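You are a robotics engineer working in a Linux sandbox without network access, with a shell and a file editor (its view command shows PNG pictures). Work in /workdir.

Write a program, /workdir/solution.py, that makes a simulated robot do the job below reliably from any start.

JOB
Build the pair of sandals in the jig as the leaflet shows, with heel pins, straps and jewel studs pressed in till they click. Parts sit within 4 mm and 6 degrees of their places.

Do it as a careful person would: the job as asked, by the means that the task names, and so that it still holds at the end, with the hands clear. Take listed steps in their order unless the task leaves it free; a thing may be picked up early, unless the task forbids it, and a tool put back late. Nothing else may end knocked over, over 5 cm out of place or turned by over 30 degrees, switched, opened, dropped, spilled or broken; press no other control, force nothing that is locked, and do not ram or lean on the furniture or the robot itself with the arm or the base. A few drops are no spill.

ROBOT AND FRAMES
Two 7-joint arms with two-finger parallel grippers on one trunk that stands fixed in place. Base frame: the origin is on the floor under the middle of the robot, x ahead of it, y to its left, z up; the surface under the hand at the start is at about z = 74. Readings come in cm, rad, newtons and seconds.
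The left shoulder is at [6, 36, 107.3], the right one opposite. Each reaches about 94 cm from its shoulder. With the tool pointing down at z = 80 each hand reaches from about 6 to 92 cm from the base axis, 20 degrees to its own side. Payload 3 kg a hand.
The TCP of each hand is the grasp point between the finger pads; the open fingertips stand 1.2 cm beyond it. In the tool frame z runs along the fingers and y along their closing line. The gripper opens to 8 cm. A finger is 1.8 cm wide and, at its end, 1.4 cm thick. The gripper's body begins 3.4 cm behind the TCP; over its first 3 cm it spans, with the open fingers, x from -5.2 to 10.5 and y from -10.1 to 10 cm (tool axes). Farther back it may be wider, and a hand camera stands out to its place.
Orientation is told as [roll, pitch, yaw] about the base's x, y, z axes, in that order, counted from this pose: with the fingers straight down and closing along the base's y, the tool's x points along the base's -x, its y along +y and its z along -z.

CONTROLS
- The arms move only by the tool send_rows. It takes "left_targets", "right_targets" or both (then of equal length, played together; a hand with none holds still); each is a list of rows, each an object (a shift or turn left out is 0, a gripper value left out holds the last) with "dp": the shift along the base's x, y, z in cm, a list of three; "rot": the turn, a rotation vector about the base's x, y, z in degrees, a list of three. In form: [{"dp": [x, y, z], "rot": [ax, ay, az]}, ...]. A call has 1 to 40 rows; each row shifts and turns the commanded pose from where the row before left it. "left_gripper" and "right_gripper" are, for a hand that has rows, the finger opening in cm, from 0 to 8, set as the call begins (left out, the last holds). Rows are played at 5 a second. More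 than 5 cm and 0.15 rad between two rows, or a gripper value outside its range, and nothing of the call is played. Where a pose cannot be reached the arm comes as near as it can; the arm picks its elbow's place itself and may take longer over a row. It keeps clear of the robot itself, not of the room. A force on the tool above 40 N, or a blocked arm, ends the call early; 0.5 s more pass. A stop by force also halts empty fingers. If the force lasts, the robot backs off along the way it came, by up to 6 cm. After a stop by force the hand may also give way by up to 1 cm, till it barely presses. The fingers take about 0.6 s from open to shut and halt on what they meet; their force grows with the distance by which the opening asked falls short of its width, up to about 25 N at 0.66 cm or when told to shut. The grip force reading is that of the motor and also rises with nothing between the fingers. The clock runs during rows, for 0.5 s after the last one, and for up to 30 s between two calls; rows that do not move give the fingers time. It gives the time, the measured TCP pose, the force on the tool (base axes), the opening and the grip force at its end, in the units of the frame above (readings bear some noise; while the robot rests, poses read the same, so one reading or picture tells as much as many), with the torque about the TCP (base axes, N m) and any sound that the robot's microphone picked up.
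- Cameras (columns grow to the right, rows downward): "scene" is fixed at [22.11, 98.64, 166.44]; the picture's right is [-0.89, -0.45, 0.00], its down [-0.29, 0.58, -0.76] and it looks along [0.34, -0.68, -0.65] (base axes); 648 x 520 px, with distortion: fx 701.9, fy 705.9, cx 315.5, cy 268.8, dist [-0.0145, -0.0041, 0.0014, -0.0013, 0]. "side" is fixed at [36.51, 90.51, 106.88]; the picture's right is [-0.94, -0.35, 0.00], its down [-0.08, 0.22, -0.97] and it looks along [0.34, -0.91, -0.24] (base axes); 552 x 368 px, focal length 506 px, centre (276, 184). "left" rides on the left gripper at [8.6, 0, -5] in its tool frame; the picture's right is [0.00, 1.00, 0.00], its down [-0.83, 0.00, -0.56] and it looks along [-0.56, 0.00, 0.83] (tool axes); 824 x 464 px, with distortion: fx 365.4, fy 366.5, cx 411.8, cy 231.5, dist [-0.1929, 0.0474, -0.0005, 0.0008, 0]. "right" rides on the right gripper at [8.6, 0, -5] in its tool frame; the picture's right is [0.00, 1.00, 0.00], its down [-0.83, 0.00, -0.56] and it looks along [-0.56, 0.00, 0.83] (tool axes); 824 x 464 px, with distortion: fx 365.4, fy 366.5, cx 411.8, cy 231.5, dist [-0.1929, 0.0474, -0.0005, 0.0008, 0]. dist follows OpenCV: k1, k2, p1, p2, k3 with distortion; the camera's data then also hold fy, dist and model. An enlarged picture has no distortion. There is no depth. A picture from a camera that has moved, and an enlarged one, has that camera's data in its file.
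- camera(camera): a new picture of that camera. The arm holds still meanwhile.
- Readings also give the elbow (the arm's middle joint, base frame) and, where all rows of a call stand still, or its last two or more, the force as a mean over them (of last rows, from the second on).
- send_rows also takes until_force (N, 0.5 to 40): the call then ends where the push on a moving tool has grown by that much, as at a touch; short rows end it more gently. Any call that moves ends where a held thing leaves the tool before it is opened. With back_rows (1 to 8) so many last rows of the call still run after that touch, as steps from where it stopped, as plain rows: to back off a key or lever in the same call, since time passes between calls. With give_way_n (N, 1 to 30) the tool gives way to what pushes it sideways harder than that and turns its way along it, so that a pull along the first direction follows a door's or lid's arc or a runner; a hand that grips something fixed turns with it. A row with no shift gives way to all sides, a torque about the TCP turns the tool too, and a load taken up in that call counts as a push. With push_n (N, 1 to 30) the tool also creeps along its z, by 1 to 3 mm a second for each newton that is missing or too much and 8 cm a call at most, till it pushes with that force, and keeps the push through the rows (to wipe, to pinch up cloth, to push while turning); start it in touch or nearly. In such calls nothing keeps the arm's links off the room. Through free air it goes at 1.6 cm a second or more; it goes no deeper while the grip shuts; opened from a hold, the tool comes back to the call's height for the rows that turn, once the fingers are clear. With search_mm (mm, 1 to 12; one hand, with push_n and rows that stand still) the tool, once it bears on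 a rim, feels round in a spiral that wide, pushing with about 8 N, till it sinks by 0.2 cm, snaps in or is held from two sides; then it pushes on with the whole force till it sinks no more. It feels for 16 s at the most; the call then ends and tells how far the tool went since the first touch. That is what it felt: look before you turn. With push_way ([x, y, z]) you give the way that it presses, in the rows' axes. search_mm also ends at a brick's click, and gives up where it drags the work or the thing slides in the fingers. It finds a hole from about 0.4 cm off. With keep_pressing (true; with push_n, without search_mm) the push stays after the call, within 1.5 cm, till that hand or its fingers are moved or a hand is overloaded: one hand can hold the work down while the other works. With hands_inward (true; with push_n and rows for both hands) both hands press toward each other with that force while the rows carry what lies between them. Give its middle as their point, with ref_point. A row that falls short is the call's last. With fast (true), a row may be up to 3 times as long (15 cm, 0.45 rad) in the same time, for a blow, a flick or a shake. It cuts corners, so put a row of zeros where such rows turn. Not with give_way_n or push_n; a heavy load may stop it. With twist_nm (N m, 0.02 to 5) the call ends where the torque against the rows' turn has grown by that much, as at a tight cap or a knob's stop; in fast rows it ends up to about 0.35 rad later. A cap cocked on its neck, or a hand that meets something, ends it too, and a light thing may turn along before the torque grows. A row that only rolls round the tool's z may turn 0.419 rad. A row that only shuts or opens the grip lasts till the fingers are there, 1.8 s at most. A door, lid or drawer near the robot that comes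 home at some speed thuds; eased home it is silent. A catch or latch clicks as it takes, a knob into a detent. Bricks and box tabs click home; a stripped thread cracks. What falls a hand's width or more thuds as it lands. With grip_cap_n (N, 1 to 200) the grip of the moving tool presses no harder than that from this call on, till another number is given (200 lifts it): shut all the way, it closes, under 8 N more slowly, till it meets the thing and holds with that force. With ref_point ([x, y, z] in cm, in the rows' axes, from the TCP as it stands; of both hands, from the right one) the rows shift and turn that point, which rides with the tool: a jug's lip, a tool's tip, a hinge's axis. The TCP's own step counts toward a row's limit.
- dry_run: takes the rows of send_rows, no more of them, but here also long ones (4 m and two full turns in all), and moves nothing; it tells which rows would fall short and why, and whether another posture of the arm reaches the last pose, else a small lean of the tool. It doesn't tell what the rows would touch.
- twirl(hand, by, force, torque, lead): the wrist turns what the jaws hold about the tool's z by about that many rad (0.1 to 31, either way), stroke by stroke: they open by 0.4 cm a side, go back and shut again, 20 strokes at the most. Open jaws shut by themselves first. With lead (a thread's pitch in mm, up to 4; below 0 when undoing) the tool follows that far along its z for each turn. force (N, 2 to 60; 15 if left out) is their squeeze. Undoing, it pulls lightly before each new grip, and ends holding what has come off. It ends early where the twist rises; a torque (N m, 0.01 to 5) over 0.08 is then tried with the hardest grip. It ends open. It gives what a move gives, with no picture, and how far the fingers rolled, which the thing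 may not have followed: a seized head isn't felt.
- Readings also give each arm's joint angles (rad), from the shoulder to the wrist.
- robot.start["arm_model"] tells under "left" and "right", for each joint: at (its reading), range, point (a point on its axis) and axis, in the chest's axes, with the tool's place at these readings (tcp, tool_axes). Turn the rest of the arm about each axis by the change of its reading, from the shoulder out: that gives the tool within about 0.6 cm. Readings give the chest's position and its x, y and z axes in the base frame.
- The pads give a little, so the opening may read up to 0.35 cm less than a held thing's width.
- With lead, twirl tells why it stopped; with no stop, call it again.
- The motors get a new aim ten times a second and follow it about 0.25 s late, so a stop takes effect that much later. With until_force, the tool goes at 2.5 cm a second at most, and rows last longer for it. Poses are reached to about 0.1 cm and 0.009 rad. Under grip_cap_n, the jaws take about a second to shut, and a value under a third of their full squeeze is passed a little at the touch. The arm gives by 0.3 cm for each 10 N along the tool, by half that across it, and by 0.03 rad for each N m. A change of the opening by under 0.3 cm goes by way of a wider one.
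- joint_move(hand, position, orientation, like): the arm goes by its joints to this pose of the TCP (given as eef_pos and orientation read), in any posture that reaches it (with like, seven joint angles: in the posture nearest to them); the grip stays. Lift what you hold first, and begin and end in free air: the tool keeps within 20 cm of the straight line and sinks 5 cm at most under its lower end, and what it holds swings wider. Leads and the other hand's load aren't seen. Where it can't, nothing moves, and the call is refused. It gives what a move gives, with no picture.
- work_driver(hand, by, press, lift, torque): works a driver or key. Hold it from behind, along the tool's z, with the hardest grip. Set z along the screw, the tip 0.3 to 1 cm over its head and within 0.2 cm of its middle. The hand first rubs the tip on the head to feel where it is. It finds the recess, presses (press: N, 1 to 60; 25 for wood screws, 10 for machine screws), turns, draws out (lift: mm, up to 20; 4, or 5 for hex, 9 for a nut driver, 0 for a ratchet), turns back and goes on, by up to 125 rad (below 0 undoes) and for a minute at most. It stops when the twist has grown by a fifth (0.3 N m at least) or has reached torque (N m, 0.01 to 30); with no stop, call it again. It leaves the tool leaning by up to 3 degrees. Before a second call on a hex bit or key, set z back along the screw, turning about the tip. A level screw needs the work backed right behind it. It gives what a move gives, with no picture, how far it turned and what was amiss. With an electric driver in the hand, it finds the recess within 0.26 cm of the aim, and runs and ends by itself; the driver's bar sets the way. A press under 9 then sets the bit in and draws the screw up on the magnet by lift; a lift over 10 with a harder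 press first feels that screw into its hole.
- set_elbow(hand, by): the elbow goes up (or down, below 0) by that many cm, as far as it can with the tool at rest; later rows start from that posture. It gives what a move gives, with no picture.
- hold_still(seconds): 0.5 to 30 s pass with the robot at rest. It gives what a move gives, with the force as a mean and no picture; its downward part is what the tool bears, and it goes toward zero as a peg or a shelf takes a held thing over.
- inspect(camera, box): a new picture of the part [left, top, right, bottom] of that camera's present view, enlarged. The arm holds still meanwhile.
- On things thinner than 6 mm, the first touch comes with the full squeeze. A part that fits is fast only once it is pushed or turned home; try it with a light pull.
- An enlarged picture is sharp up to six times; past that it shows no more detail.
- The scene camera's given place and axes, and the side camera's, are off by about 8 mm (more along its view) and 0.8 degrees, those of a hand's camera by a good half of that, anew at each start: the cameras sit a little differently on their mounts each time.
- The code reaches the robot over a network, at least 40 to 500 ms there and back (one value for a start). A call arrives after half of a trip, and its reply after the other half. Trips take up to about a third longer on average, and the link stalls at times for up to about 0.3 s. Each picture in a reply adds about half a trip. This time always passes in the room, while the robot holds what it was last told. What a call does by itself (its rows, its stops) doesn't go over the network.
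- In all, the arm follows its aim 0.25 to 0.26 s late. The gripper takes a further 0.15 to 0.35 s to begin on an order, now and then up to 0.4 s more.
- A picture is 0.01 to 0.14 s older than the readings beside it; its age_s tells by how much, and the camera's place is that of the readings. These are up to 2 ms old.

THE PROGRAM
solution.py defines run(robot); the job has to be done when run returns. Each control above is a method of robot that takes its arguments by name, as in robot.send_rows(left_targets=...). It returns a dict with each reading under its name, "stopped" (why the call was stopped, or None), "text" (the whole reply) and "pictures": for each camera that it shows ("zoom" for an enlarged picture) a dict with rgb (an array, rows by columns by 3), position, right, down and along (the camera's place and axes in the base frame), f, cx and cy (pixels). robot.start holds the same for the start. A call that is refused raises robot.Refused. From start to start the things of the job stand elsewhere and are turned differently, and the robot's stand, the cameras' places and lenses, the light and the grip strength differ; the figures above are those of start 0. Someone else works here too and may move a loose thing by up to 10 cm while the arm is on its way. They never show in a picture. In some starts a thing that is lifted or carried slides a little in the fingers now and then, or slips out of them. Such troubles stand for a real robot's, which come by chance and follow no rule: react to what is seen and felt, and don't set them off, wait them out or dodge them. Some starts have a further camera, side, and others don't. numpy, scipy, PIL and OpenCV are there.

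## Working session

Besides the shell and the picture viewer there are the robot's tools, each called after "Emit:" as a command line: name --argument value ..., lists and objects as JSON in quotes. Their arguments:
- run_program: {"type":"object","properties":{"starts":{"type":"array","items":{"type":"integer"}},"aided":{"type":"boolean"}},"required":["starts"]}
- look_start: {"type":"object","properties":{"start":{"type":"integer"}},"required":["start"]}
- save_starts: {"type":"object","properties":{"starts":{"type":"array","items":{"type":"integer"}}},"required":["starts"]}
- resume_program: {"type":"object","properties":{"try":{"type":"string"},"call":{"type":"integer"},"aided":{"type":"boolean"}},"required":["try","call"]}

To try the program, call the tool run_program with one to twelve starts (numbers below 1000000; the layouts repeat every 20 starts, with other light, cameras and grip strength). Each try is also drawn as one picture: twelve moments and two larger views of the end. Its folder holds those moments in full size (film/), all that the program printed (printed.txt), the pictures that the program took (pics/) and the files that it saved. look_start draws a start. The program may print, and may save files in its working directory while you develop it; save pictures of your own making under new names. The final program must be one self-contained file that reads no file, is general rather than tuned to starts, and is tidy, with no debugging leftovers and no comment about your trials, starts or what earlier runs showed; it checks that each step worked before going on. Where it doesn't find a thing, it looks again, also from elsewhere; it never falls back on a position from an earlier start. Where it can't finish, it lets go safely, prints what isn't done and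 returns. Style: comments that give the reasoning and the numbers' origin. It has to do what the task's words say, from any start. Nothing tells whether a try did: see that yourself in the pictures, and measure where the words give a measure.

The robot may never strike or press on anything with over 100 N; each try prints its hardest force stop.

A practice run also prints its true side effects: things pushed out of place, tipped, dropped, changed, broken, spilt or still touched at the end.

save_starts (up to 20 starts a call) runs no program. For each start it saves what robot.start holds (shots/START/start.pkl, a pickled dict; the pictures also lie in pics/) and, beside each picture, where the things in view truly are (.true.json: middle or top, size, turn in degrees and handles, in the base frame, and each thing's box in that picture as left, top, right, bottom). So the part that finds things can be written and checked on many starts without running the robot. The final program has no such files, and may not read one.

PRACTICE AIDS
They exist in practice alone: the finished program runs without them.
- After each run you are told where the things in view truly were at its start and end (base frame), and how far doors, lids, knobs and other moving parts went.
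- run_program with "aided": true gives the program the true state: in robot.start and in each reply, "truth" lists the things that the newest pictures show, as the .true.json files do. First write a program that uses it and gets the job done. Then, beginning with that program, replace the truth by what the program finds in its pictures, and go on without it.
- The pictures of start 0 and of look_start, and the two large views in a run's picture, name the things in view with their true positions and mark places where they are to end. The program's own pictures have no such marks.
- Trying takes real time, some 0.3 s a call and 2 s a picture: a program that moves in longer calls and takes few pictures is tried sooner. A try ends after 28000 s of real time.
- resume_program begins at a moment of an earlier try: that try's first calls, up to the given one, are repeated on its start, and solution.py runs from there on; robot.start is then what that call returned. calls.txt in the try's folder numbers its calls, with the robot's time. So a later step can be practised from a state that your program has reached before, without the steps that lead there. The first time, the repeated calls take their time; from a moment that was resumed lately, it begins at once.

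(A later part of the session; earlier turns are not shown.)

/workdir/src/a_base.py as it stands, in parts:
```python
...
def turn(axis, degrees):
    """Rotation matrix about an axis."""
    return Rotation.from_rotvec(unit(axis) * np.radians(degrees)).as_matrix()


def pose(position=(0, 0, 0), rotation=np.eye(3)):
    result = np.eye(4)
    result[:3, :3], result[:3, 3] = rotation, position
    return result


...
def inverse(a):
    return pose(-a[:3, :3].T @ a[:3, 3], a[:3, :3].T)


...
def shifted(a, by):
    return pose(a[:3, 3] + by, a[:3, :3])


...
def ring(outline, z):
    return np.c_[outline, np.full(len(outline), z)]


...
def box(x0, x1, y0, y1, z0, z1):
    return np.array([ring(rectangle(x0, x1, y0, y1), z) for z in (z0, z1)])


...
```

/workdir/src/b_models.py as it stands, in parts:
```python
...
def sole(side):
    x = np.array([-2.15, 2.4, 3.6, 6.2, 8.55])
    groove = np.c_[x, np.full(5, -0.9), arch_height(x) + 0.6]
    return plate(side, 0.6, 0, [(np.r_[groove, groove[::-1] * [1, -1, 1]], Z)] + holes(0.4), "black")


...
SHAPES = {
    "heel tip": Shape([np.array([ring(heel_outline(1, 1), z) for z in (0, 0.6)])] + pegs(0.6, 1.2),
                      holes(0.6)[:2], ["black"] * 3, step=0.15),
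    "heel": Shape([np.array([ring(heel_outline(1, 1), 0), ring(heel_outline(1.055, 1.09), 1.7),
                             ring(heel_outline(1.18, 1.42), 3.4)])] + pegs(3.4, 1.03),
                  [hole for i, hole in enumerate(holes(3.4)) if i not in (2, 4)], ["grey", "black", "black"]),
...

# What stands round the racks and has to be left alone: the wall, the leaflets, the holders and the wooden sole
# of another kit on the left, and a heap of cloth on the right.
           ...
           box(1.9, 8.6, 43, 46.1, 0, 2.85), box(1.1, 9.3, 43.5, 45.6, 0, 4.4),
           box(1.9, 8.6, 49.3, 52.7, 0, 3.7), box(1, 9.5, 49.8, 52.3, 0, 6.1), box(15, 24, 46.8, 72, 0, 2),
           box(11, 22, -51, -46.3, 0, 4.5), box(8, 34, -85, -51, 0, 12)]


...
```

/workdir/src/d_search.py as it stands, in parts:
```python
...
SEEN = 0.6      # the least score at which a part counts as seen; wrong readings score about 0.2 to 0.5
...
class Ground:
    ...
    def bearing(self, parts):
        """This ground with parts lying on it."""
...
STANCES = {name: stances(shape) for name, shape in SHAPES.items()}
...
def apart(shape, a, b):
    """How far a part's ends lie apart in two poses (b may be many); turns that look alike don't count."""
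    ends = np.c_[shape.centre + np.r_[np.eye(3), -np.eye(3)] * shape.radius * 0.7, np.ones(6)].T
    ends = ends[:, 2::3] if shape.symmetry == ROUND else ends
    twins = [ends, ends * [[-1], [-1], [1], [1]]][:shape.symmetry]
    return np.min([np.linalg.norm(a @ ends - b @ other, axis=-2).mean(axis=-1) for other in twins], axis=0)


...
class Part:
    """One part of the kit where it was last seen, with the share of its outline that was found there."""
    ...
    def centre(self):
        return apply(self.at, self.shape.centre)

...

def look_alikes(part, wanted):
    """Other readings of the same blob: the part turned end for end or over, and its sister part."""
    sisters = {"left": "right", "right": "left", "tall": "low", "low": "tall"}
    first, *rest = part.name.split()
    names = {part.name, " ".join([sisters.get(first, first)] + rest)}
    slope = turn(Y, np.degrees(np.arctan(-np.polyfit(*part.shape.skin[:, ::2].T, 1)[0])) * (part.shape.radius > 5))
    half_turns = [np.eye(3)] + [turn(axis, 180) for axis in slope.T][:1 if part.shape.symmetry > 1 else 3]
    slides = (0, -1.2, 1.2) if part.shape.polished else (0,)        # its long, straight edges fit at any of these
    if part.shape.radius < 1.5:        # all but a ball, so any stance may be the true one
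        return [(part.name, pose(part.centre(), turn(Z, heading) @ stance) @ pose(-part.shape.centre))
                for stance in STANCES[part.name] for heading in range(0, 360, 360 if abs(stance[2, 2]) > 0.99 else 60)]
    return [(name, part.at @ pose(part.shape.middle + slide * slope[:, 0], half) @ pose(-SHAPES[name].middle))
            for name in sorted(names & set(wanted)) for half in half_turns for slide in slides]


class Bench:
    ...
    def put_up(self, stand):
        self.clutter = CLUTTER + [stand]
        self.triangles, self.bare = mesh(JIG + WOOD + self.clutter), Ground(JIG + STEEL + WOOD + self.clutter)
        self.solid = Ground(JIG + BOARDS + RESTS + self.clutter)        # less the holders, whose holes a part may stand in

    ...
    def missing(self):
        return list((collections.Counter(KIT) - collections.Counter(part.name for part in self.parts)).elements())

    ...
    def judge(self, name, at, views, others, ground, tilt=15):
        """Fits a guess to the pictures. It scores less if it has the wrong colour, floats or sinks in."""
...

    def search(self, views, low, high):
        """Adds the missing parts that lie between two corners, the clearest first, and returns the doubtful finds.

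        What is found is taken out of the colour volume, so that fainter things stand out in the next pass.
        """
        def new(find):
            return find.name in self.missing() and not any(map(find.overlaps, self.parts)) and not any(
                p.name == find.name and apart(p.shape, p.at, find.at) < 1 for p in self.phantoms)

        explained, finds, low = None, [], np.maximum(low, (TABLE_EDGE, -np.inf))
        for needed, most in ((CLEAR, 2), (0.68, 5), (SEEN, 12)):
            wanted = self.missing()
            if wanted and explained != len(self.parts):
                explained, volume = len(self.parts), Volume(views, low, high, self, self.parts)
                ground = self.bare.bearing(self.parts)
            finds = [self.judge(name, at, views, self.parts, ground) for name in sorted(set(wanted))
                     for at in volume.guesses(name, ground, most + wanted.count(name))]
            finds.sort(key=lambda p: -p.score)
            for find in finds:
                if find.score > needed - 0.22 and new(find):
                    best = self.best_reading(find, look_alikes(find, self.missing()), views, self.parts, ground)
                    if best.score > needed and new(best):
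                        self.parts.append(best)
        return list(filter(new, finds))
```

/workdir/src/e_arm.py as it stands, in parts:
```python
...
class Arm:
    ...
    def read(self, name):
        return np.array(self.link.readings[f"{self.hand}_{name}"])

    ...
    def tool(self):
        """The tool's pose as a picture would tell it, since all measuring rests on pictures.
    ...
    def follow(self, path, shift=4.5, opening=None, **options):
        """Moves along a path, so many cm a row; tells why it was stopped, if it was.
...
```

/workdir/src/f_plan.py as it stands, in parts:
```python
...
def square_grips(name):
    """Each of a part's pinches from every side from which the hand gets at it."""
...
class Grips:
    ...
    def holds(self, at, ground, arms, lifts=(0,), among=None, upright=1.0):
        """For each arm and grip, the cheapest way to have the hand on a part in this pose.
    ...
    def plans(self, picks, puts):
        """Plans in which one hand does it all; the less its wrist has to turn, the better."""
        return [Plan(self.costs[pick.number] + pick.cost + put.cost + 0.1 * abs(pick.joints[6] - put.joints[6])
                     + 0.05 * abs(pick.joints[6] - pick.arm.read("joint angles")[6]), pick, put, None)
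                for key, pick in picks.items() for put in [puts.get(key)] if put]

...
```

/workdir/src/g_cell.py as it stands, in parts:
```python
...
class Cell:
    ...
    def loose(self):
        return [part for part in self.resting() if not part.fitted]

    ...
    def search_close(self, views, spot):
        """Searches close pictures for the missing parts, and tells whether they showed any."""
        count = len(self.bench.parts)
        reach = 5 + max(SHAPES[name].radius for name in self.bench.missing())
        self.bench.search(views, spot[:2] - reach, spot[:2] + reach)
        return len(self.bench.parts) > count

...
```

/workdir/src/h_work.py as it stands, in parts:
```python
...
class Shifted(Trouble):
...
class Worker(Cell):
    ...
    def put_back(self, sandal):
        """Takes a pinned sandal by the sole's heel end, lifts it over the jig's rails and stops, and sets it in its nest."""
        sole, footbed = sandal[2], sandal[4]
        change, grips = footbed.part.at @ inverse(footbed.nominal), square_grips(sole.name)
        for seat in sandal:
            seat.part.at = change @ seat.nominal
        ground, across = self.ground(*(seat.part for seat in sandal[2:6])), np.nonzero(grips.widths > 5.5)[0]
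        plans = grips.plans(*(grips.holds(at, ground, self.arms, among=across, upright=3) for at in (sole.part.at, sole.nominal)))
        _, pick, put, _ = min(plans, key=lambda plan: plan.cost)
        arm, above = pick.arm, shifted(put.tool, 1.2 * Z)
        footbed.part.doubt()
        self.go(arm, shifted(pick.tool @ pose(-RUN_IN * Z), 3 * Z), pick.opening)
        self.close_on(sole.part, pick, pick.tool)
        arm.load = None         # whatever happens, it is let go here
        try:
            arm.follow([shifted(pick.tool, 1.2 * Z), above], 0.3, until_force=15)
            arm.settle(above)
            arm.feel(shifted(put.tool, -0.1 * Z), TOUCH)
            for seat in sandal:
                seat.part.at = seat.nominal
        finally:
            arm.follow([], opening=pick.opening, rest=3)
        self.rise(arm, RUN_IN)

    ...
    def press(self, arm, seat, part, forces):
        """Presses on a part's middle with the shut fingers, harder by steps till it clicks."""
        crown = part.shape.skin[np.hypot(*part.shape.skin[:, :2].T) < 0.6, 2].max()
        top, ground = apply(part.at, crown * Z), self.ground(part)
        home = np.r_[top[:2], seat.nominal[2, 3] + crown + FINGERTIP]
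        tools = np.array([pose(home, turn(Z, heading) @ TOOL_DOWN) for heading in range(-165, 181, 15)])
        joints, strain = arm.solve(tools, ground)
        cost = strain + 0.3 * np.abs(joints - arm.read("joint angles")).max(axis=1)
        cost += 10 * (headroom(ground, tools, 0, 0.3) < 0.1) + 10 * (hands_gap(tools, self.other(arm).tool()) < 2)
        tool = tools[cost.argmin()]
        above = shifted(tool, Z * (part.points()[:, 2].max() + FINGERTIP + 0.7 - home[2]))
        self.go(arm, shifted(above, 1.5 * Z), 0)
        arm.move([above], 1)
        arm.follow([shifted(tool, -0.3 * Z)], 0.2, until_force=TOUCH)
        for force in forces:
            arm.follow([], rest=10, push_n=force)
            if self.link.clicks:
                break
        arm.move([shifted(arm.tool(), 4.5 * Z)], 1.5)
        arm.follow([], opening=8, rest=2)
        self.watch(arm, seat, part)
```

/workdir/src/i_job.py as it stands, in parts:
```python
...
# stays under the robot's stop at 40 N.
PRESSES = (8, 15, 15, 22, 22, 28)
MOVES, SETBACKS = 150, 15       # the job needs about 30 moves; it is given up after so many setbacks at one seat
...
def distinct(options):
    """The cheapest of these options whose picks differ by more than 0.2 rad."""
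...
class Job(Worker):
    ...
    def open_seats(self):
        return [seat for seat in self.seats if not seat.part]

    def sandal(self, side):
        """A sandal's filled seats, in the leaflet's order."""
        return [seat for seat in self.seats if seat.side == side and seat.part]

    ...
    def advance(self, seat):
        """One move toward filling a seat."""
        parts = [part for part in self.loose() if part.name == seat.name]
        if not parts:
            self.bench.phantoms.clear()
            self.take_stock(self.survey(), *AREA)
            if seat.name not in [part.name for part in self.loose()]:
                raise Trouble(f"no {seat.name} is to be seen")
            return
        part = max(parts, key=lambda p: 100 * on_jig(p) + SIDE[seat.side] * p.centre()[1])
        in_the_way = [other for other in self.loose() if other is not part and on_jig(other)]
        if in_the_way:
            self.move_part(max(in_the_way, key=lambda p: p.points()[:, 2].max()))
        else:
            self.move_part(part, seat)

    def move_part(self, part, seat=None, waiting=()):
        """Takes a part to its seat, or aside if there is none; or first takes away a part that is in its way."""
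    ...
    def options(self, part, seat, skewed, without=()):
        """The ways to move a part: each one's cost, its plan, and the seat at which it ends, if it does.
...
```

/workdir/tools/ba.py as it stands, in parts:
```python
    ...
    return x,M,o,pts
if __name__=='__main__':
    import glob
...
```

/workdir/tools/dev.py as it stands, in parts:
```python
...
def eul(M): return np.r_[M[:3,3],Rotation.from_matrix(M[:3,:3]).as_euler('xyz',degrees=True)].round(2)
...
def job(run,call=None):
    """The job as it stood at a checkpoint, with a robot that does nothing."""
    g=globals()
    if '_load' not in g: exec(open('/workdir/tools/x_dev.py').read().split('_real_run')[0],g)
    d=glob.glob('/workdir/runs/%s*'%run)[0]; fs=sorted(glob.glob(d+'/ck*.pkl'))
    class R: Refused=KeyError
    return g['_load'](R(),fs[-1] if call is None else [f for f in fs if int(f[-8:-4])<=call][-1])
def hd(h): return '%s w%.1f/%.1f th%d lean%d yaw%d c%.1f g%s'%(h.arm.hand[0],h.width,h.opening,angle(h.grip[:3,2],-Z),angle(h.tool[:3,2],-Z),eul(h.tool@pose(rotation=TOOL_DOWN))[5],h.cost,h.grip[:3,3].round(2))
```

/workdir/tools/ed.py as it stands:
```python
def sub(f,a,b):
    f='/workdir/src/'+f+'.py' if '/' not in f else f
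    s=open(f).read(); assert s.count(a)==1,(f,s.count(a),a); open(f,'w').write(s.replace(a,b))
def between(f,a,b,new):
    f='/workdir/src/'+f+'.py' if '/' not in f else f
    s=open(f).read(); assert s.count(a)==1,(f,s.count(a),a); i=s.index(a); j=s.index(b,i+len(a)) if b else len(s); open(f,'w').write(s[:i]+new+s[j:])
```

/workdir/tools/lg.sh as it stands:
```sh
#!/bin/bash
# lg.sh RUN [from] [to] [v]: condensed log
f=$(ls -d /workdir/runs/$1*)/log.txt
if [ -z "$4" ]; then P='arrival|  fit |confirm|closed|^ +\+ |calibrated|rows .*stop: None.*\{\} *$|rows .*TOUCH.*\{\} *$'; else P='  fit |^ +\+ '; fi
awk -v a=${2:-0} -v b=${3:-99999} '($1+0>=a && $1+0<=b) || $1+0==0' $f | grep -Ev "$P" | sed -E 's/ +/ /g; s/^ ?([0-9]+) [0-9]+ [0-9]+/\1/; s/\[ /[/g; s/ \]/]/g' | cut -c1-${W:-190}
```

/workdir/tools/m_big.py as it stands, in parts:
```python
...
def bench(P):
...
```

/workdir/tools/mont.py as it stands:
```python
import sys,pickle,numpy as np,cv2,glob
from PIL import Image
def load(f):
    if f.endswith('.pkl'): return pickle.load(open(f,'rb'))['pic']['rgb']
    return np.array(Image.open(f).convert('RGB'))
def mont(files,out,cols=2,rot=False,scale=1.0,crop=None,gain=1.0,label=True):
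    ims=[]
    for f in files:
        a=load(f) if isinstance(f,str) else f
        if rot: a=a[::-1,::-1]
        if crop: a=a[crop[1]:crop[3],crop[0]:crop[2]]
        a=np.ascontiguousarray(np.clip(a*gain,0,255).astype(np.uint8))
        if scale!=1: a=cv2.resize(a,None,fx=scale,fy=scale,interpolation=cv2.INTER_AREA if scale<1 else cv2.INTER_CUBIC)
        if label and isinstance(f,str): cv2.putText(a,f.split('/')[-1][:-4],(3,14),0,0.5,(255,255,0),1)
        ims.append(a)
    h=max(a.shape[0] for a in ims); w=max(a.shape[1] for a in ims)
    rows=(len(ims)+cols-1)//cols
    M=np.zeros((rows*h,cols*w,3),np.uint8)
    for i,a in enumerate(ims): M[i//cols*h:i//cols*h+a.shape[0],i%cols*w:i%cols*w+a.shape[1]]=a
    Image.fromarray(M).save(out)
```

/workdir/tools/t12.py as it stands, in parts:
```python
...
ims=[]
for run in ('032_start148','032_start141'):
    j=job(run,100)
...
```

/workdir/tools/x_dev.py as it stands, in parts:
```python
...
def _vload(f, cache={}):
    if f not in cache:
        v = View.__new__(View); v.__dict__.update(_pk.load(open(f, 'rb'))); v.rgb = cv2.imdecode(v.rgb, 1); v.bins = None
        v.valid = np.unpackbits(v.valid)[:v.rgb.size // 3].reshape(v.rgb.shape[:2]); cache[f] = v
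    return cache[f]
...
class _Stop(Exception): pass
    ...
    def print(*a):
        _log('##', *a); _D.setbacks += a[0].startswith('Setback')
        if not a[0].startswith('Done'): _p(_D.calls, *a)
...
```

View /workdir/view/a.png

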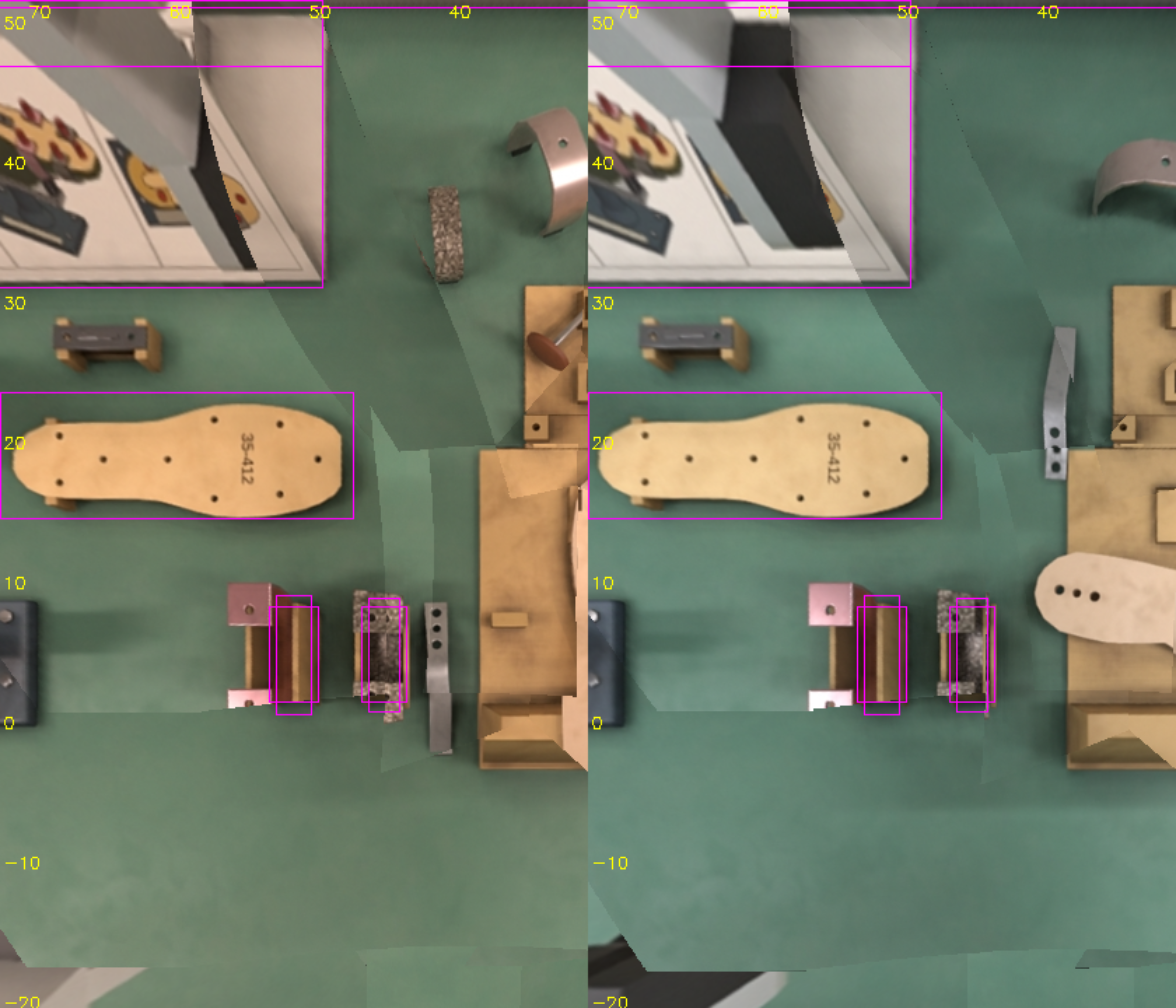

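```bash
cd /workdir; for s in 141 144 149 150 140; do echo == $s; grep -E "DISTURB|PUT BACK|examined (left|right) footbed|closed.*of 5\.[45]" runs/032_start$s/log.txt | tail -7 | cut -c1-200; done; W=150 tools/lg.sh 032_start140 740 1930 | grep -E "PLAN|##" | head -14 | cut -c1-170;  W=150 tools/lg.sh 032_start150 760 2300 | grep -E "PLAN|##" | head -8 | cut -c1-170
cd tools; export OMP_NUM_THREADS=1 PYTHONPATH=$PYTHONPATH:/workdir/tools; cat > t13.py <<'E'
from dev import *
for run,call,side in (('032_start144',800,'right'),('032_start140',736,'left'),('032_start150',667,'left')):
    j=job(run,call); sandal=j.sandal(side); sole,footbed=sandal[2],sandal[4]
    print(run,eul(footbed.part.at),[s.name for s in sandal][2:])
    change, grips = footbed.part.at @ inverse(footbed.nominal), square_grips(sole.name)
    for seat in sandal: seat.part.at = change @ seat.nominal
    ground, across = j.ground(*(seat.part for seat in sandal[2:6])), np.nonzero(grips.widths > 5.5)[0]
    a,b=(grips.holds(at, ground, j.arms, among=across, upright=3) for at in (sole.part.at, sole.nominal))
    print(len(a),len(b),len(grips.plans(a,b)))
E
python t13.py
```

```text
== 141
 672  992 1645 DISTURB [14, 'right', 0, 0, -2.7]
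 672  992 1645 PUT BACK right footbed of the right sandal [-0.03 -4.88  5.44 -0.21 -0.09 -0.19]
 679 1007 1661    closed 5.56 of 5.57 grip 29.3 off [-0.04  0.01 -0.06 -0.12 -0.27  0.4 ]
 799 1187 1930 examined right footbed [-0.14 -4.54  5.65  0.1   0.18 -1.63] 0.90 -> right footbed [-0.06 -4.47  5.69  0.27  0.49 -1.89] 0.77 True ['v187', 'v188', 'v189']
 799 1187 1930 PUT BACK right footbed of the right sandal [-0.06 -4.47  5.69  0.27  0.49 -1.89]
 808 1205 1946    closed 5.58 of 5.57 grip 28.5 off [-0.01  0.03  0.07  0.23 -0.21 -0.36]
 821 1223 1978 examined right footbed [ 0.  -5.   5.4  0.   0.   0. ] 0.00 -> right footbed [-0.06 -4.9   5.45  0.   -0.02 -0.81] 0.77 True ['v189', 'v190', 'v191']
== 144
 798 1268 2012 examined right footbed [-0.19 -5.69  5.72 -0.64  1.09  2.76] 0.90 -> right footbed [-0.29 -5.74  5.71 -0.21  0.37  2.88] 0.80 True ['v187', 'v188', 'v189']
 798 1268 2012 PUT BACK right footbed of the right sandal [-0.29 -5.74  5.71 -0.21  0.37  2.88]
 804 1276 2023 examined right footbed [-0.29 -5.74  5.71 -0.21  0.37  2.88] 0.80 -> right footbed [-0.28 -5.72  5.73 -0.18  0.51  2.83] 0.79 True ['v189', 'v190', 'v191']
 804 1276 2023 PUT BACK right footbed of the right sandal [-0.28 -5.72  5.73 -0.18  0.51  2.83]
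 810 1284 2032 examined right footbed [-0.28 -5.72  5.73 -0.18  0.51  2.83] 0.79 -> right footbed [-0.27 -5.71  5.74 -0.2   0.51  2.88] 0.78 True ['v191', 'v192', 'v193']
 810 1284 2032 PUT BACK right footbed of the right sandal [-0.27 -5.71  5.74 -0.2   0.51  2.88]
 816 1291 2043 examined right footbed [-0.27 -5.71  5.74 -0.2   0.51  2.88] 0.78 -> right footbed [-0.27 -5.71  5.74 -0.18  0.52  2.83] 0.86 True ['v193', 'v194', 'v195']
== 149
 824 1201 1961 DISTURB [18, 'left', -0.7, 0, 0]
 824 1201 1961 PUT BACK left footbed of the left sandal [-0.04  4.89  5.54 -0.16 -0.06  1.03]
 830 1211 1971    closed 5.58 of 5.57 grip 42.2 off [ 0.03  0.02  0.01  0.11 -0.4  -0.21]
 849 1236 2012 examined left footbed [-0.55  5.09  5.81  0.94  0.69 -0.79] 0.90 -> left footbed [-0.55  5.07  5.71  0.11  0.57 -0.43] 0.71 True ['v202', 'v203', 'v204']
 849 1236 2012 PUT BACK left footbed of the left sandal [-0.55  5.07  5.71  0.11  0.57 -0.43]
 855 1248 2024    closed 5.56 of 5.57 grip 42.2 off [ 0.02 -0.02  0.07  0.11 -0.22 -0.01]
 866 1263 2055 examined left footbed [0.  5.  5.4 0.  0.  0. ] 0.00 -> left footbed [-0.02  5.07  5.53  0.02  0.15 -0.42] 0.76 True ['v204', 'v205', 'v206']
== 150
 659 1074 1683 examined left footbed [ 0.11  5.33  5.85  6.77 -0.13 -0.71] 0.77 -> left footbed [ 0.1   5.34  5.86  6.74 -0.13 -0.73] 0.85 True ['v153', 'v154', 'v155']
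 659 1074 1683 PUT BACK left footbed of the left sandal [ 0.1   5.34  5.86  6.74 -0.13 -0.73]
 665 1083 1696 examined left footbed [ 0.1   5.34  5.86  6.74 -0.13 -0.73] 0.85 -> left footbed [ 0.09  5.34  5.84  6.86 -0.16 -0.74] 0.87 True ['v155', 'v156', 'v157']
 665 1083 1696 PUT BACK left footbed of the left sandal [ 0.09  5.34  5.84  6.86 -0.16 -0.74]
 671 1093 1708 examined left footbed [ 0.09  5.34  5.84  6.86 -0.16 -0.74] 0.87 -> left footbed [ 0.1   5.33  5.86  7.07 -0.17 -0.74] 0.81 True ['v157', 'v158', 'v159']
 671 1093 1708 PUT BACK left footbed of the left sandal [ 0.1   5.33  5.86  7.07 -0.17 -0.74]
 677 1103 1720 examined left footbed [ 0.1   5.33  5.86  7.07 -0.17 -0.74] 0.81 -> left footbed [ 0.13  5.35  5.85  6.77 -0.03 -0.73] 0.82 True ['v159', 'v160', 'v161']
== 140
 728 1081 1742 examined left footbed [ 0.03  4.32  5.69 -0.36  0.54  2.99] 0.90 -> left footbed [ 0.01  4.24  5.71 -0.31  0.53  3.15] 0.75 True ['v163', 'v164', 'v165']
 728 1081 1742 PUT BACK left footbed of the left sandal [ 0.01  4.24  5.71 -0.31  0.53  3.15]
 734 1090 1754 examined left footbed [ 0.01  4.24  5.71 -0.31  0.53  3.15] 0.75 -> left footbed [-0.    4.21  5.71 -0.29  0.37  3.19] 0.80 True ['v165', 'v166', 'v167']
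 734 1090 1754 PUT BACK left footbed of the left sandal [-0.    4.21  5.71 -0.29  0.37  3.19]
 740 1098 1766 examined left footbed [-0.    4.21  5.71 -0.29  0.37  3.19] 0.80 -> left footbed [ 0.    4.21  5.74 -1.04  0.64  3.45] 0.81 True ['v167', 'v168', 'v169']
 740 1098 1766 PUT BACK left footbed of the left sandal [ 0.    4.21  5.74 -1.04  0.64  3.45]
 746 1107 1777 examined left footbed [ 0.    4.21  5.74 -1.04  0.64  3.45] 0.81 -> left footbed [ 0.    4.23  5.68 -0.3   0.46  3.2 ] 0.95 True ['v169', 'v170', 'v171']
740 ## Setback: min() iterable argument is empty
747 PLAN tall strap [-8.88 -44.89 1. 0.02 -0.21 -120.11] -> tall strap of the right sandal 1.1 r w2.4/3.4 th8 lean8 yaw-30 c0.2 | r w2.4/3.4 th8 lean8
771 ## Done: tall strap of the right sandal
774 PLAN low strap [37.52 28.68 1.04 0.13 0.02 27.43] -> None 5.4 l w1.8/2.8 th36 lean35 yaw117 c2.3 | l w1.8/2.8 th36 lean36 yaw-90 c1.5 
801 PLAN low strap [-8.91 17.18 1.05 0.02 -0.12 179.88] -> low strap of the left sandal 1.0 l w6.2/7.2 th8 lean9 yaw0 c0.2 | l w6.2/7.2 th8 lean8 yaw3
838 ## Done: low strap of the left sandal
839 PLAN low strap [24.34 -40.49 0.98 -0.01 -0.03 49.74] -> low strap of the right sandal 0.8 r w6.2/7.2 th8 lean8 yaw49 c0.0 | r w6.2/7.2 th8 lean8 y
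879 ## Done: low strap of the right sandal
881 PLAN stud [24.97 40.34 0.7 -0. -0.02 -2.52] -> None 1.7 l w2.0/3.0 th1 lean1 yaw46 c0.0 | l w2.0/3.0 th1 lean1 yaw3 c1.4 
908 PLAN stud [-8.87 16.99 0.71 -0.01 -0.01 -3.85] -> None 2.5 r w2.0/3.0 th3 lean3 yaw18 c0.6 | r w2.0/3.0 th3 lean3 yaw-8 c1.7 
933 PLAN stud [-9.23 -16.98 0.66 0.01 -0.02 1.85] -> None 2.1 l w2.0/3.0 th3 lean3 yaw-28 c0.4 | l w2.0/3.0 th3 lean3 yaw0 c1.1 
957 PLAN stud [-9.2 17.16 0.7 0.01 -0.02 5.73] -> None 2.3 r w2.0/3.0 th7 lean7 yaw20 c0.6 | r w2.0/3.0 th7 lean7 yaw-30 c1.4 
982 PLAN stud [-9.04 -16.57 0.68 0. 0. -2.01] -> None 2.1 l w2.0/3.0 th3 lean3 yaw-8 c0.4 | l w2.0/3.0 th3 lean3 yaw24 c1.4 
1008 PLAN stud [-9.19 16.73 0.7 0.01 -0.02 6.28] -> None 2.3 r w2.0/3.0 th4 lean4 yaw18 c0.6 | r w2.0/3.0 th4 lean4 yaw-18 c1.3 
776 PLAN low strap [-8.93 17.06 1.05 -0.02 -0.06 0.71] -> None 1.6 r w6.2/7.2 th2 lean2 yaw0 c0.3 | r w6.2/7.2 th2 lean2 yaw0 c0.8 
805 PLAN low strap [-9.19 -17.07 1.05 -0.01 -0.08 0.32] -> None 1.7 l w6.2/7.2 th2 lean2 yaw0 c0.7 | l w6.2/7.2 th2 lean2 yaw0 c0.6 
830 PLAN low strap [-8.8 17.11 1.03 0.01 -0.07 0.07] -> None 1.6 r w6.2/7.2 th2 lean2 yaw0 c0.3 | r w6.2/7.2 th2 lean2 yaw0 c0.8 
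857 PLAN low strap [-8.93 -17.11 1.03 -0.05 -0.01 -0.11] -> None 1.7 l w6.2/7.2 th2 lean2 yaw0 c0.7 | l w6.2/7.2 th2 lean2 yaw0 c0.6 
884 PLAN low strap [-8.83 16.92 1.05 0.01 -0.05 0.24] -> None 1.6 r w6.2/7.2 th2 lean2 yaw0 c0.3 | r w6.2/7.2 th2 lean2 yaw0 c0.8 
911 PLAN low strap [-9.15 -16.92 1.06 -0.04 -0.02 0.41] -> None 1.7 l w6.2/7.2 th2 lean2 yaw0 c0.6 | l w6.2/7.2 th2 lean2 yaw0 c0.6 
939 PLAN low strap [-8.74 17.18 1.06 0.04 -0.06 0.22] -> None 1.6 r w6.2/7.2 th2 lean2 yaw0 c0.3 | r w6.2/7.2 th2 lean2 yaw0 c0.8 
966 PLAN low strap [-9.05 -16.74 1.06 0.01 -0.1 0.03] -> None 1.7 l w6.2/7.2 th2 lean2 yaw0 c0.6 | l w6.2/7.2 th2 lean2 yaw0 c0.6 
032_start144 [-0.29 -5.74  5.71 -0.21  0.37  2.88] ['right sole', 'shank', 'right footbed', 'pin', 'tall strap', 'low strap', 'stud']
368 0 0
032_start140 [-0.    4.21  5.71 -0.29  0.37  3.19] ['left sole', 'shank', 'left footbed', 'pin', 'tall strap']
384 0 0
032_start150 [ 0.09  5.34  5.84  6.86 -0.16 -0.74] ['left sole', 'shank', 'left footbed', 'pin', 'tall strap']
381 0 0
```

```bash
cd /workdir; python - <<'E'
import glob,re,collections
import numpy as np
rows=[]
for f in sorted(glob.glob('runs/0[23]*/log.txt')):
    L=open(f).read().split('\n'); cur=None
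    for l in L:
        if 'PLAN' in l:
            cur=None
            if re.search(r'-> (tall|low) strap of',l): cur=dict(run=f[5:-8],name=re.search(r'-> (\w+)',l).group(1),seats=[],force=0,snap=None); rows.append(cur)
        elif cur is not None:
            m=re.search(r' seat \[\s*([-\d.]+)\s+([-\d.]+)\s*\]',l)
            if m: cur['seats'].append(float(m.group(2)))
            m=re.search(r"'push_n': (\d+)",l)
            if m: cur['force']=max(cur['force'],int(m.group(1)))
            if 'Done' in l: cur=None
print(len(rows))
a=np.array([r['seats'][0] for r in rows if r['seats']]); print(np.histogram(a,np.arange(-.1,1.1,.1)))
print(collections.Counter(r['force'] for r in rows))
for r in rows:
    if r['seats'] and (r['seats'][0]>0.36 or r['force']>22): print(r['run'],r['name'],r['seats'][:4],r['force'])
E
```

```text
130
(array([ 0, 55, 49, 13,  0,  2,  1,  0,  0,  0,  0,  0]), array([-0.1,  0. ,  0.1,  0.2,  0.3,  0.4,  0.5,  0.6,  0.7,  0.8,  0.9,
        1. ,  1.1]))
Counter({0: 84, 8: 43, 28: 2, 15: 1})
026_start125 tall [0.52, 0.04] 15
032_start142 tall [0.49, 0.48, 0.57, 0.52] 28
032_start142 tall [0.47, 0.51, 0.51, 0.51] 28
```

```bash
cd /workdir; cp -r src src_bak9; cd tools; export OMP_NUM_THREADS=1 PYTHONPATH=$PYTHONPATH:/workdir/tools; python - <<'E'
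from ed import *
sub('b_models','''# What stands round the racks''','''CLOG = np.array([(21.2, 47.2), (22.3, 48.6), (23, 50.6), (23.6, 55.5), (23, 72), (15.4, 72), (14.8, 55.5), (15.4, 50.6),
                 (16.1, 48.6), (17.3, 47.2)])
# What stands round the racks''')
sub('b_models','''box(1, 9.5, 49.8, 52.3, 0, 6.1), box(15, 24, 46.8, 72, 0, 2),
''','''box(1, 9.5, 49.8, 52.3, 0, 6.1),
           np.array([ring(CLOG, 0), ring(CLOG, 2)]), box(25.5, 29.5, 59.5, 68.5, 0, 3),
''')
sub('d_search','''def look_alikes(part, wanted):''','''def any_stance(part, degrees):
    """A part's poses about its present middle, in every stance and at headings so far apart."""
    return [pose(part.centre(), turn(Z, heading) @ stance) @ pose(-part.shape.centre) for stance in STANCES[part.name]
            for heading in np.arange(0, 360 / part.shape.symmetry if abs(stance[2, 2]) > 0.99 else 360, degrees)]


def look_alikes(part, wanted):''')
sub('d_search','''        return [(part.name, pose(part.centre(), turn(Z, heading) @ stance) @ pose(-part.shape.centre))
                for stance in STANCES[part.name] for heading in range(0, 360, 360 if abs(stance[2, 2]) > 0.99 else 60)]
''','''        return [(part.name, at) for at in any_stance(part, 60)]
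''')
E
grep -n "^ROUND\|^def box\|^def ring\|^def rectangle\|^def mesh" -A5 ../src/a_base.py | head -60
cat > t11.py <<'E'
from dev import *
import dev,re
j=job('032_start148',360); B=j.bench; B.put_up(B.clutter[-1]); g=j.ground()
for l in open('/workdir/runs/032_start148/log.txt'):
    m=re.search(r" search \[\s*([-\d.]+)\s+([-\d.]+)\s*\] \[\s*([-\d.]+)\s+([-\d.]+)\s*\] \[(.*?)\]",l)
    if m and int(l.split()[0])>280 and m.group(1)!='-20':
        V=[dev._vload('/workdir/runs/032_start148/%s.pkl'%n) for n in re.findall(r'v\d+',m.group(5))]
        lo,hi=np.array(m.groups()[:4],float).reshape(2,2); n=len(B.parts); t=time.time(); d=B.search(V,lo,hi)
        print(l.split()[0],[(p.name,eul(p.at),round(p.score,2)) for p in B.parts[n:]],[(p.centre().round(1),round(p.score,2)) for p in d[:1]],'%.0fs'%(time.time()-t)); del B.parts[n:]
        if d:
            t=time.time(); R=sorted((B.judge('heel',at,V,B.parts,g) for at in any_stance(d[0],30)),key=lambda p:-p.score)
            print('     ',[round(p.score,2) for p in R[:4]],eul(R[0].at),'%.0fs'%(time.time()-t))
E
python t11.py
```

```text
15:ROUND = 360     # the symmetry of a turned part
16-
17-
18-# ---------------------------------------------------------------- poses (4 x 4, cm)
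19-
20-def turn(axis, degrees):
--
96:def ring(outline, z):
97-    return np.c_[outline, np.full(len(outline), z)]
98-
99-
100-def circle(x, y, radius, corners=14):
101-    a = np.arange(corners) * 2 * np.pi / corners
--
105:def rectangle(x0, x1, y0, y1):
106-    return np.array([[x0, y0], [x1, y0], [x1, y1], [x0, y1]], float)
107-
108-
109:def box(x0, x1, y0, y1, z0, z1):
110-    return np.array([ring(rectangle(x0, x1, y0, y1), z) for z in (z0, z1)])
111-
112-
113-def lathe(x, y, profile, corners=14):
114-    """A round solid from (radius, z) pairs."""
--
141:def mesh(solids):
142-    return np.concatenate([s.reshape(-1, 3)[triangles_of(s)] for s in solids])
143-
144-
145-def scatter(triangles, spacing):
146-    """Points spread over triangles by a low-discrepancy sequence, and the triangle that each lies on."""
289 [('heel', array([23.08, 47.48,  1.83, 77.42, -4.37, 25.26]), np.float64(0.73))] [] 1s
358 [] [(array([24.1, 45.6,  2.4]), np.float64(0.36))] 2s
      [np.float64(0.84), np.float64(0.83), np.float64(0.55), np.float64(0.39)] [23.07 47.44  1.83 77.43 -4.1  25.83] 5s
406 [('heel', array([23.09, 47.43,  1.83, 77.45, -4.43, 25.11]), np.float64(0.68))] [] 1s
453 [('heel', array([23.06, 47.44,  1.8 , 77.45, -4.47, 25.63]), np.float64(0.79))] [] 1s
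498 [] [(array([23.6, 45.5,  2.2]), np.float64(0.25))] 2s
      [np.float64(0.67), np.float64(0.31), np.float64(0.31), np.float64(0.3)] [23.08 47.45  1.79 77.74 -4.5  25.65] 6s
545 [] [(array([23.7, 45.9,  2.4]), np.float64(0.21))] 2s
      [np.float64(0.73), np.float64(0.5), np.float64(0.31), np.float64(0.3)] [23.08 47.45  1.83 77.31 -3.56 25.28] 5s
593 [('heel', array([23.07, 47.46,  1.84, 77.42, -4.39, 25.41]), np.float64(0.74))] [] 1s
638 [('heel', array([23.07, 47.43,  1.82, 77.48, -4.43, 26.19]), np.float64(0.81))] [] 2s
685 [('heel', array([23.07, 47.46,  1.85, 77.46, -4.37, 25.51]), np.float64(0.7))] [] 1s
732 [('heel', array([23.06, 47.44,  1.84, 77.37, -4.43, 25.85]), np.float64(0.78))] [] 1s
744 [('heel', array([23.06, 47.43,  1.84, 77.49, -4.33, 25.99]), np.float64(0.81))] [] 1s
790 [('heel', array([23.08, 47.42,  1.84, 77.44, -4.33, 26.1 ]), np.float64(0.93))] [] 2s
837 [] [(array([23.7, 45.4,  2.2]), np.float64(0.22))] 1s
      [np.float64(0.78), np.float64(0.56), np.float64(0.38), np.float64(0.37)] [23.06 47.45  1.83 77.22 -4.88 25.95] 5s
```

```bash
cd /workdir/tools; export OMP_NUM_THREADS=1 PYTHONPATH=$PYTHONPATH:/workdir/tools; python - <<'E'
from ed import *
sub('d_search','''    def search(self, views, low, high):
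        """Adds the missing parts that lie between two corners, the clearest first, and returns the doubtful finds.

        What is found is taken out of the colour volume, so that fainter things stand out in the next pass.
        """''','''    def search(self, views, low, high, thorough=False):
        """Adds the missing parts that lie between two corners, the clearest first, and returns the doubtful finds.

        What is found is taken out of the colour volume, so that fainter things stand out in the next pass. The volume
        tells where a stubby part is but hardly how it lies, so a thorough search ends by trying it in every stance.
        """''')
sub('d_search','''                        self.parts.append(best)
        return list(filter(new, finds))''','''                        self.parts.append(best)
        for name in sorted(set(self.missing())) * thorough:
            for find in [find for find in finds if find.name == name and find.shape.radius < 5 and new(find)][:1]:
                best = max((self.judge(name, at, views, self.parts, ground) for at in any_stance(find, 30)), key=lambda p: p.score)
                self.parts += [best] * bool(best.score > SEEN and new(best))
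        return list(filter(new, finds))''')
sub('g_cell','self.bench.search(views, spot[:2] - reach, spot[:2] + reach)','self.bench.search(views, spot[:2] - reach, spot[:2] + reach, thorough=True)')
sub('h_work','''        ground, across = self.ground(*(seat.part for seat in sandal[2:6])), np.nonzero(grips.widths > 5.5)[0]
''','''        ground, across = self.ground(*(seat.part for seat in sandal[:6])), np.nonzero(grips.widths > 5.5)[0]
''')
E
python - <<'E'
from dev import *
print({n:round(s.radius,1) for n,s in SHAPES.items()})
for run,call,side in (('032_start144',800,'right'),('032_start140',736,'left'),('032_start150',667,'left'),('032_start149',845,'left')):
    j=job(run,call); sandal=j.sandal(side); sole,footbed=sandal[2],sandal[4]
    change, grips = footbed.part.at @ inverse(footbed.nominal), square_grips(sole.name)
    for seat in sandal: seat.part.at = change @ seat.nominal
    across=np.nonzero(grips.widths > 5.5)[0]
    a=grips.holds(sole.part.at, j.ground(*(seat.part for seat in sandal[2:6])), j.arms, among=across, upright=3)
    b=grips.holds(sole.nominal, j.ground(*(seat.part for seat in sandal)), j.arms, among=across, upright=3)
    P=sorted(grips.plans(a,b),key=lambda p:p.cost); print(run,len(a),len(b),len(P),'%.1f'%P[0].cost,hd(P[0].pick))
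    g=j.ground(*(seat.part for seat in sandal[:6]))
    P=sorted(grips.plans(*(grips.holds(at,g,j.arms,among=across,upright=3) for at in (sole.part.at,sole.nominal))),key=lambda p:p.cost); print('   ',len(P),'%.1f'%P[0].cost,hd(P[0].pick))
j=job('032_start148',360); j.bench.put_up(j.bench.clutter[-1])
p=Part('heel',pose((23.07,47.45,1.83),Rotation.from_euler('xyz',[77.4,-4.3,25.8],degrees=True).as_matrix())); j.bench.parts.append(p)
seat=j.open_seats()[0]; print(seat)
t=time.time()
for c,pl,s in distinct(j.options(p,seat,False)): print('%.1f'%c,s,hd(pl.pick),'|',hd(pl.put),pl.meeting is not None)
print(time.time()-t)
E
```

```text
{'heel tip': np.float64(2.6), 'heel': np.float64(3.3), 'left sole': np.float64(11.8), 'right sole': np.float64(11.8), 'shank': np.float64(5.5), 'left footbed': np.float64(11.8), 'right footbed': np.float64(11.8), 'pin': np.float64(3.0), 'tall strap': np.float64(4.3), 'low strap': np.float64(3.5), 'stud': np.float64(1.0)}
032_start144 368 459 334 0.7 r w5.6/6.6 th0 lean0 yaw2 c0.6 g[1.7  0.   0.68]
    326 0.1 r w5.6/6.6 th0 lean0 yaw2 c0.0 g[1.7  0.   0.68]
032_start140 384 470 351 0.7 l w5.6/6.6 th0 lean0 yaw3 c0.6 g[1.7  0.   0.68]
    347 0.1 l w5.6/6.6 th0 lean0 yaw3 c0.0 g[1.7  0.   0.68]
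032_start150 381 478 353 1.0 l w5.6/6.6 th0 lean6 yaw179 c0.9 g[1.7  0.   0.68]
    347 0.4 l w5.6/6.6 th0 lean6 yaw179 c0.3 g[1.7  0.   0.68]
032_start149 368 474 360 0.6 l w5.6/6.6 th0 lean1 yaw179 c0.6 g[1.7  0.   0.68]
    354 0.1 l w5.6/6.6 th0 lean1 yaw0 c0.0 g[1.7  0.   0.68]
heel of the right sandal
7.1 None l w4.7/5.7 th36 lean41 yaw-60 c1.3 g[-0.35  0.44  3.91] | l w4.7/5.7 th36 lean36 yaw-60 c3.3 g[-0.35  0.44  3.91] False
10.2 None l w4.7/5.7 th72 lean6 yaw-63 c0.3 g[-0.35  0.71  3.53] | l w4.7/5.7 th72 lean7 yaw-3 c7.5 g[-0.35  0.71  3.53] False
10.2 None l w4.7/5.7 th89 lean13 yaw114 c0.3 g[-0.35  0.38  3.3 ] | l w4.7/5.7 th89 lean13 yaw-4 c7.6 g[-0.35  0.38  3.3 ] False
10.9 None l w4.7/5.7 th90 lean13 yaw-65 c0.1 g[-0.35  0.95  3.3 ] | l w4.7/5.7 th90 lean13 yaw-94 c8.3 g[-0.35  0.95  3.3 ] False
11.3 None l w4.7/5.7 th54 lean23 yaw-62 c0.6 g[-0.35  0.61  3.74] | l w4.7/5.7 th54 lean23 yaw-61 c8.3 g[-0.35  0.61  3.74] False
3.4484832286834717
```

```bash
cd /workdir/tools; export OMP_NUM_THREADS=1 PYTHONPATH=$PYTHONPATH:/workdir/tools; nproc; free -g | head -2; python - <<'E'
from ed import *
sub('h_work','''        """Presses on a part's middle with the shut fingers, harder by steps till it clicks."""''','''        """Presses on a part's middle with the shut fingers, harder by steps till it clicks.

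        A footbed has 0.2 cm of play at the toe, so a strap's tabs may pass its slots and stand on the sole beside the next
        ones. Rubbed to both sides, the strap takes the footbed along till they drop in.
        """''')
sub('h_work','''        for force in forces:
            arm.follow([], rest=10, push_n=force)
''','''        for number, force in enumerate(forces):
            rub = (0.3, -0.3, 0.6, -0.6, 0) if number == 2 and seat.name.endswith("strap") else ()
            arm.follow([shifted(arm.tool(), aside * Y) for aside in rub], 0.12, rest=10, push_n=force)
''')
sub('i_job','PRESSES = (8, 15, 15, 22, 22, 28)','PRESSES = (8, 15, 10, 15, 22, 22, 28)')
sub('i_job','''        else:
            self.move_part(part, seat)
''','''        elif square_grips(seat.name).holds(seat.pose(), self.ground(*self.loose()), self.arms, seat.step.lifts):
            self.move_part(part, seat)
        else:       # what it is to sit on seems to be in its way
            raise Shifted(seat.support)
''')
E
cat > t14.py <<'E'
from dev import *
import dev,re,random
from multiprocessing import Pool
def one(a):
    run,call,views,xy=a
    try: j=job(run,call+8)
    except Exception as e: return []
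    B=j.bench; B.put_up(B.clutter[-1]); V=[dev._vload('/workdir/runs/%s/%s.pkl'%(run,n)) for n in views]; out=[]
    for name in ('heel tip','heel','pin','tall strap','low strap','stud'):
        far=[p for p in B.parts if p.name==name and np.linalg.norm(p.centre()[:2]-xy)>22]
        if not far: continue
        keep=list(B.parts); B.parts.remove(far[0]); n=len(B.parts); reach=5+far[0].shape.radius
        if len(B.missing())==1:
            d=B.search(V,xy-reach,xy+reach)
            if len(B.parts)>n: out.append((run,call,name,'PLAIN',round(B.parts[-1].score,2),B.parts[-1].centre().round(1).tolist()))
            elif d:
                g=B.bare.bearing(B.parts); best=max((B.judge(name,at,V,B.parts,g) for at in any_stance(d[0],30)),key=lambda p:p.score)
                out.append((run,call,name,'all' if not any(map(best.overlaps,B.parts)) else 'overlap',round(best.score,2),best.centre().round(1).tolist()))
        B.parts=keep
    return out
if __name__=='__main__':
    A=[]
    for f in glob.glob('/workdir/runs/0[23][2789]_*/log.txt'):
        for l in open(f):
            m=re.search(r"^\s*(\d+) .* examined .* -> [a-z ]+ \[\s*([-\d.]+)\s+([-\d.]+).* True \[(.*)\]",l)
            if m and int(m.group(1))>100: A.append((f.split('/')[-2],int(m.group(1)),re.findall(r'v\d+',m.group(4))[-2:],np.array(m.groups()[1:3],float)))
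    random.seed(0); random.shuffle(A)
    R=sum(Pool(6).map(one,A[:60],1),[]); print(len(R))
    for r in sorted(R,key=lambda r:-r[4])[:14]: print(r)
E
timeout 500 python t14.py
```

```text
1
               total        used        free      shared  buff/cache   available
Mem:               3           0           3           0           0           3
99
('032_start150', 774, 'low strap', 'PLAIN', np.float64(0.87), [-8.9, 17.1, 2.0])
('032_start144', 712, 'stud', 'all', np.float64(0.5), [24.0, 30.2, 1.0])
('027_start146', 114, 'low strap', 'overlap', np.float64(0.35), [-6.7, -14.3, 1.9])
('032_start144', 284, 'stud', 'all', np.float64(0.35), [24.0, 31.1, 1.5])
('032_start140', 728, 'low strap', 'all', np.float64(0.32), [2.3, -0.1, 4.6])
('032_start150', 988, 'stud', 'all', np.float64(0.32), [-9.0, 18.8, 3.2])
('032_start150', 1521, 'stud', 'all', np.float64(0.32), [-9.1, 19.2, 2.9])
('032_start150', 1284, 'stud', 'all', np.float64(0.32), [-9.2, -19.4, 2.7])
('032_start150', 881, 'stud', 'all', np.float64(0.32), [-9.0, 19.0, 3.0])
('032_start150', 936, 'stud', 'all', np.float64(0.32), [-8.6, 18.2, 3.7])
('032_start150', 1258, 'stud', 'all', np.float64(0.31), [-9.1, 18.7, 3.1])
('032_start150', 774, 'heel', 'all', np.float64(0.31), [-8.5, 17.4, 1.8])
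('032_start150', 1943, 'stud', 'all', np.float64(0.31), [-9.1, 18.9, 2.6])
('032_start150', 1656, 'stud', 'all', np.float64(0.31), [-9.1, -19.3, 2.9])
```

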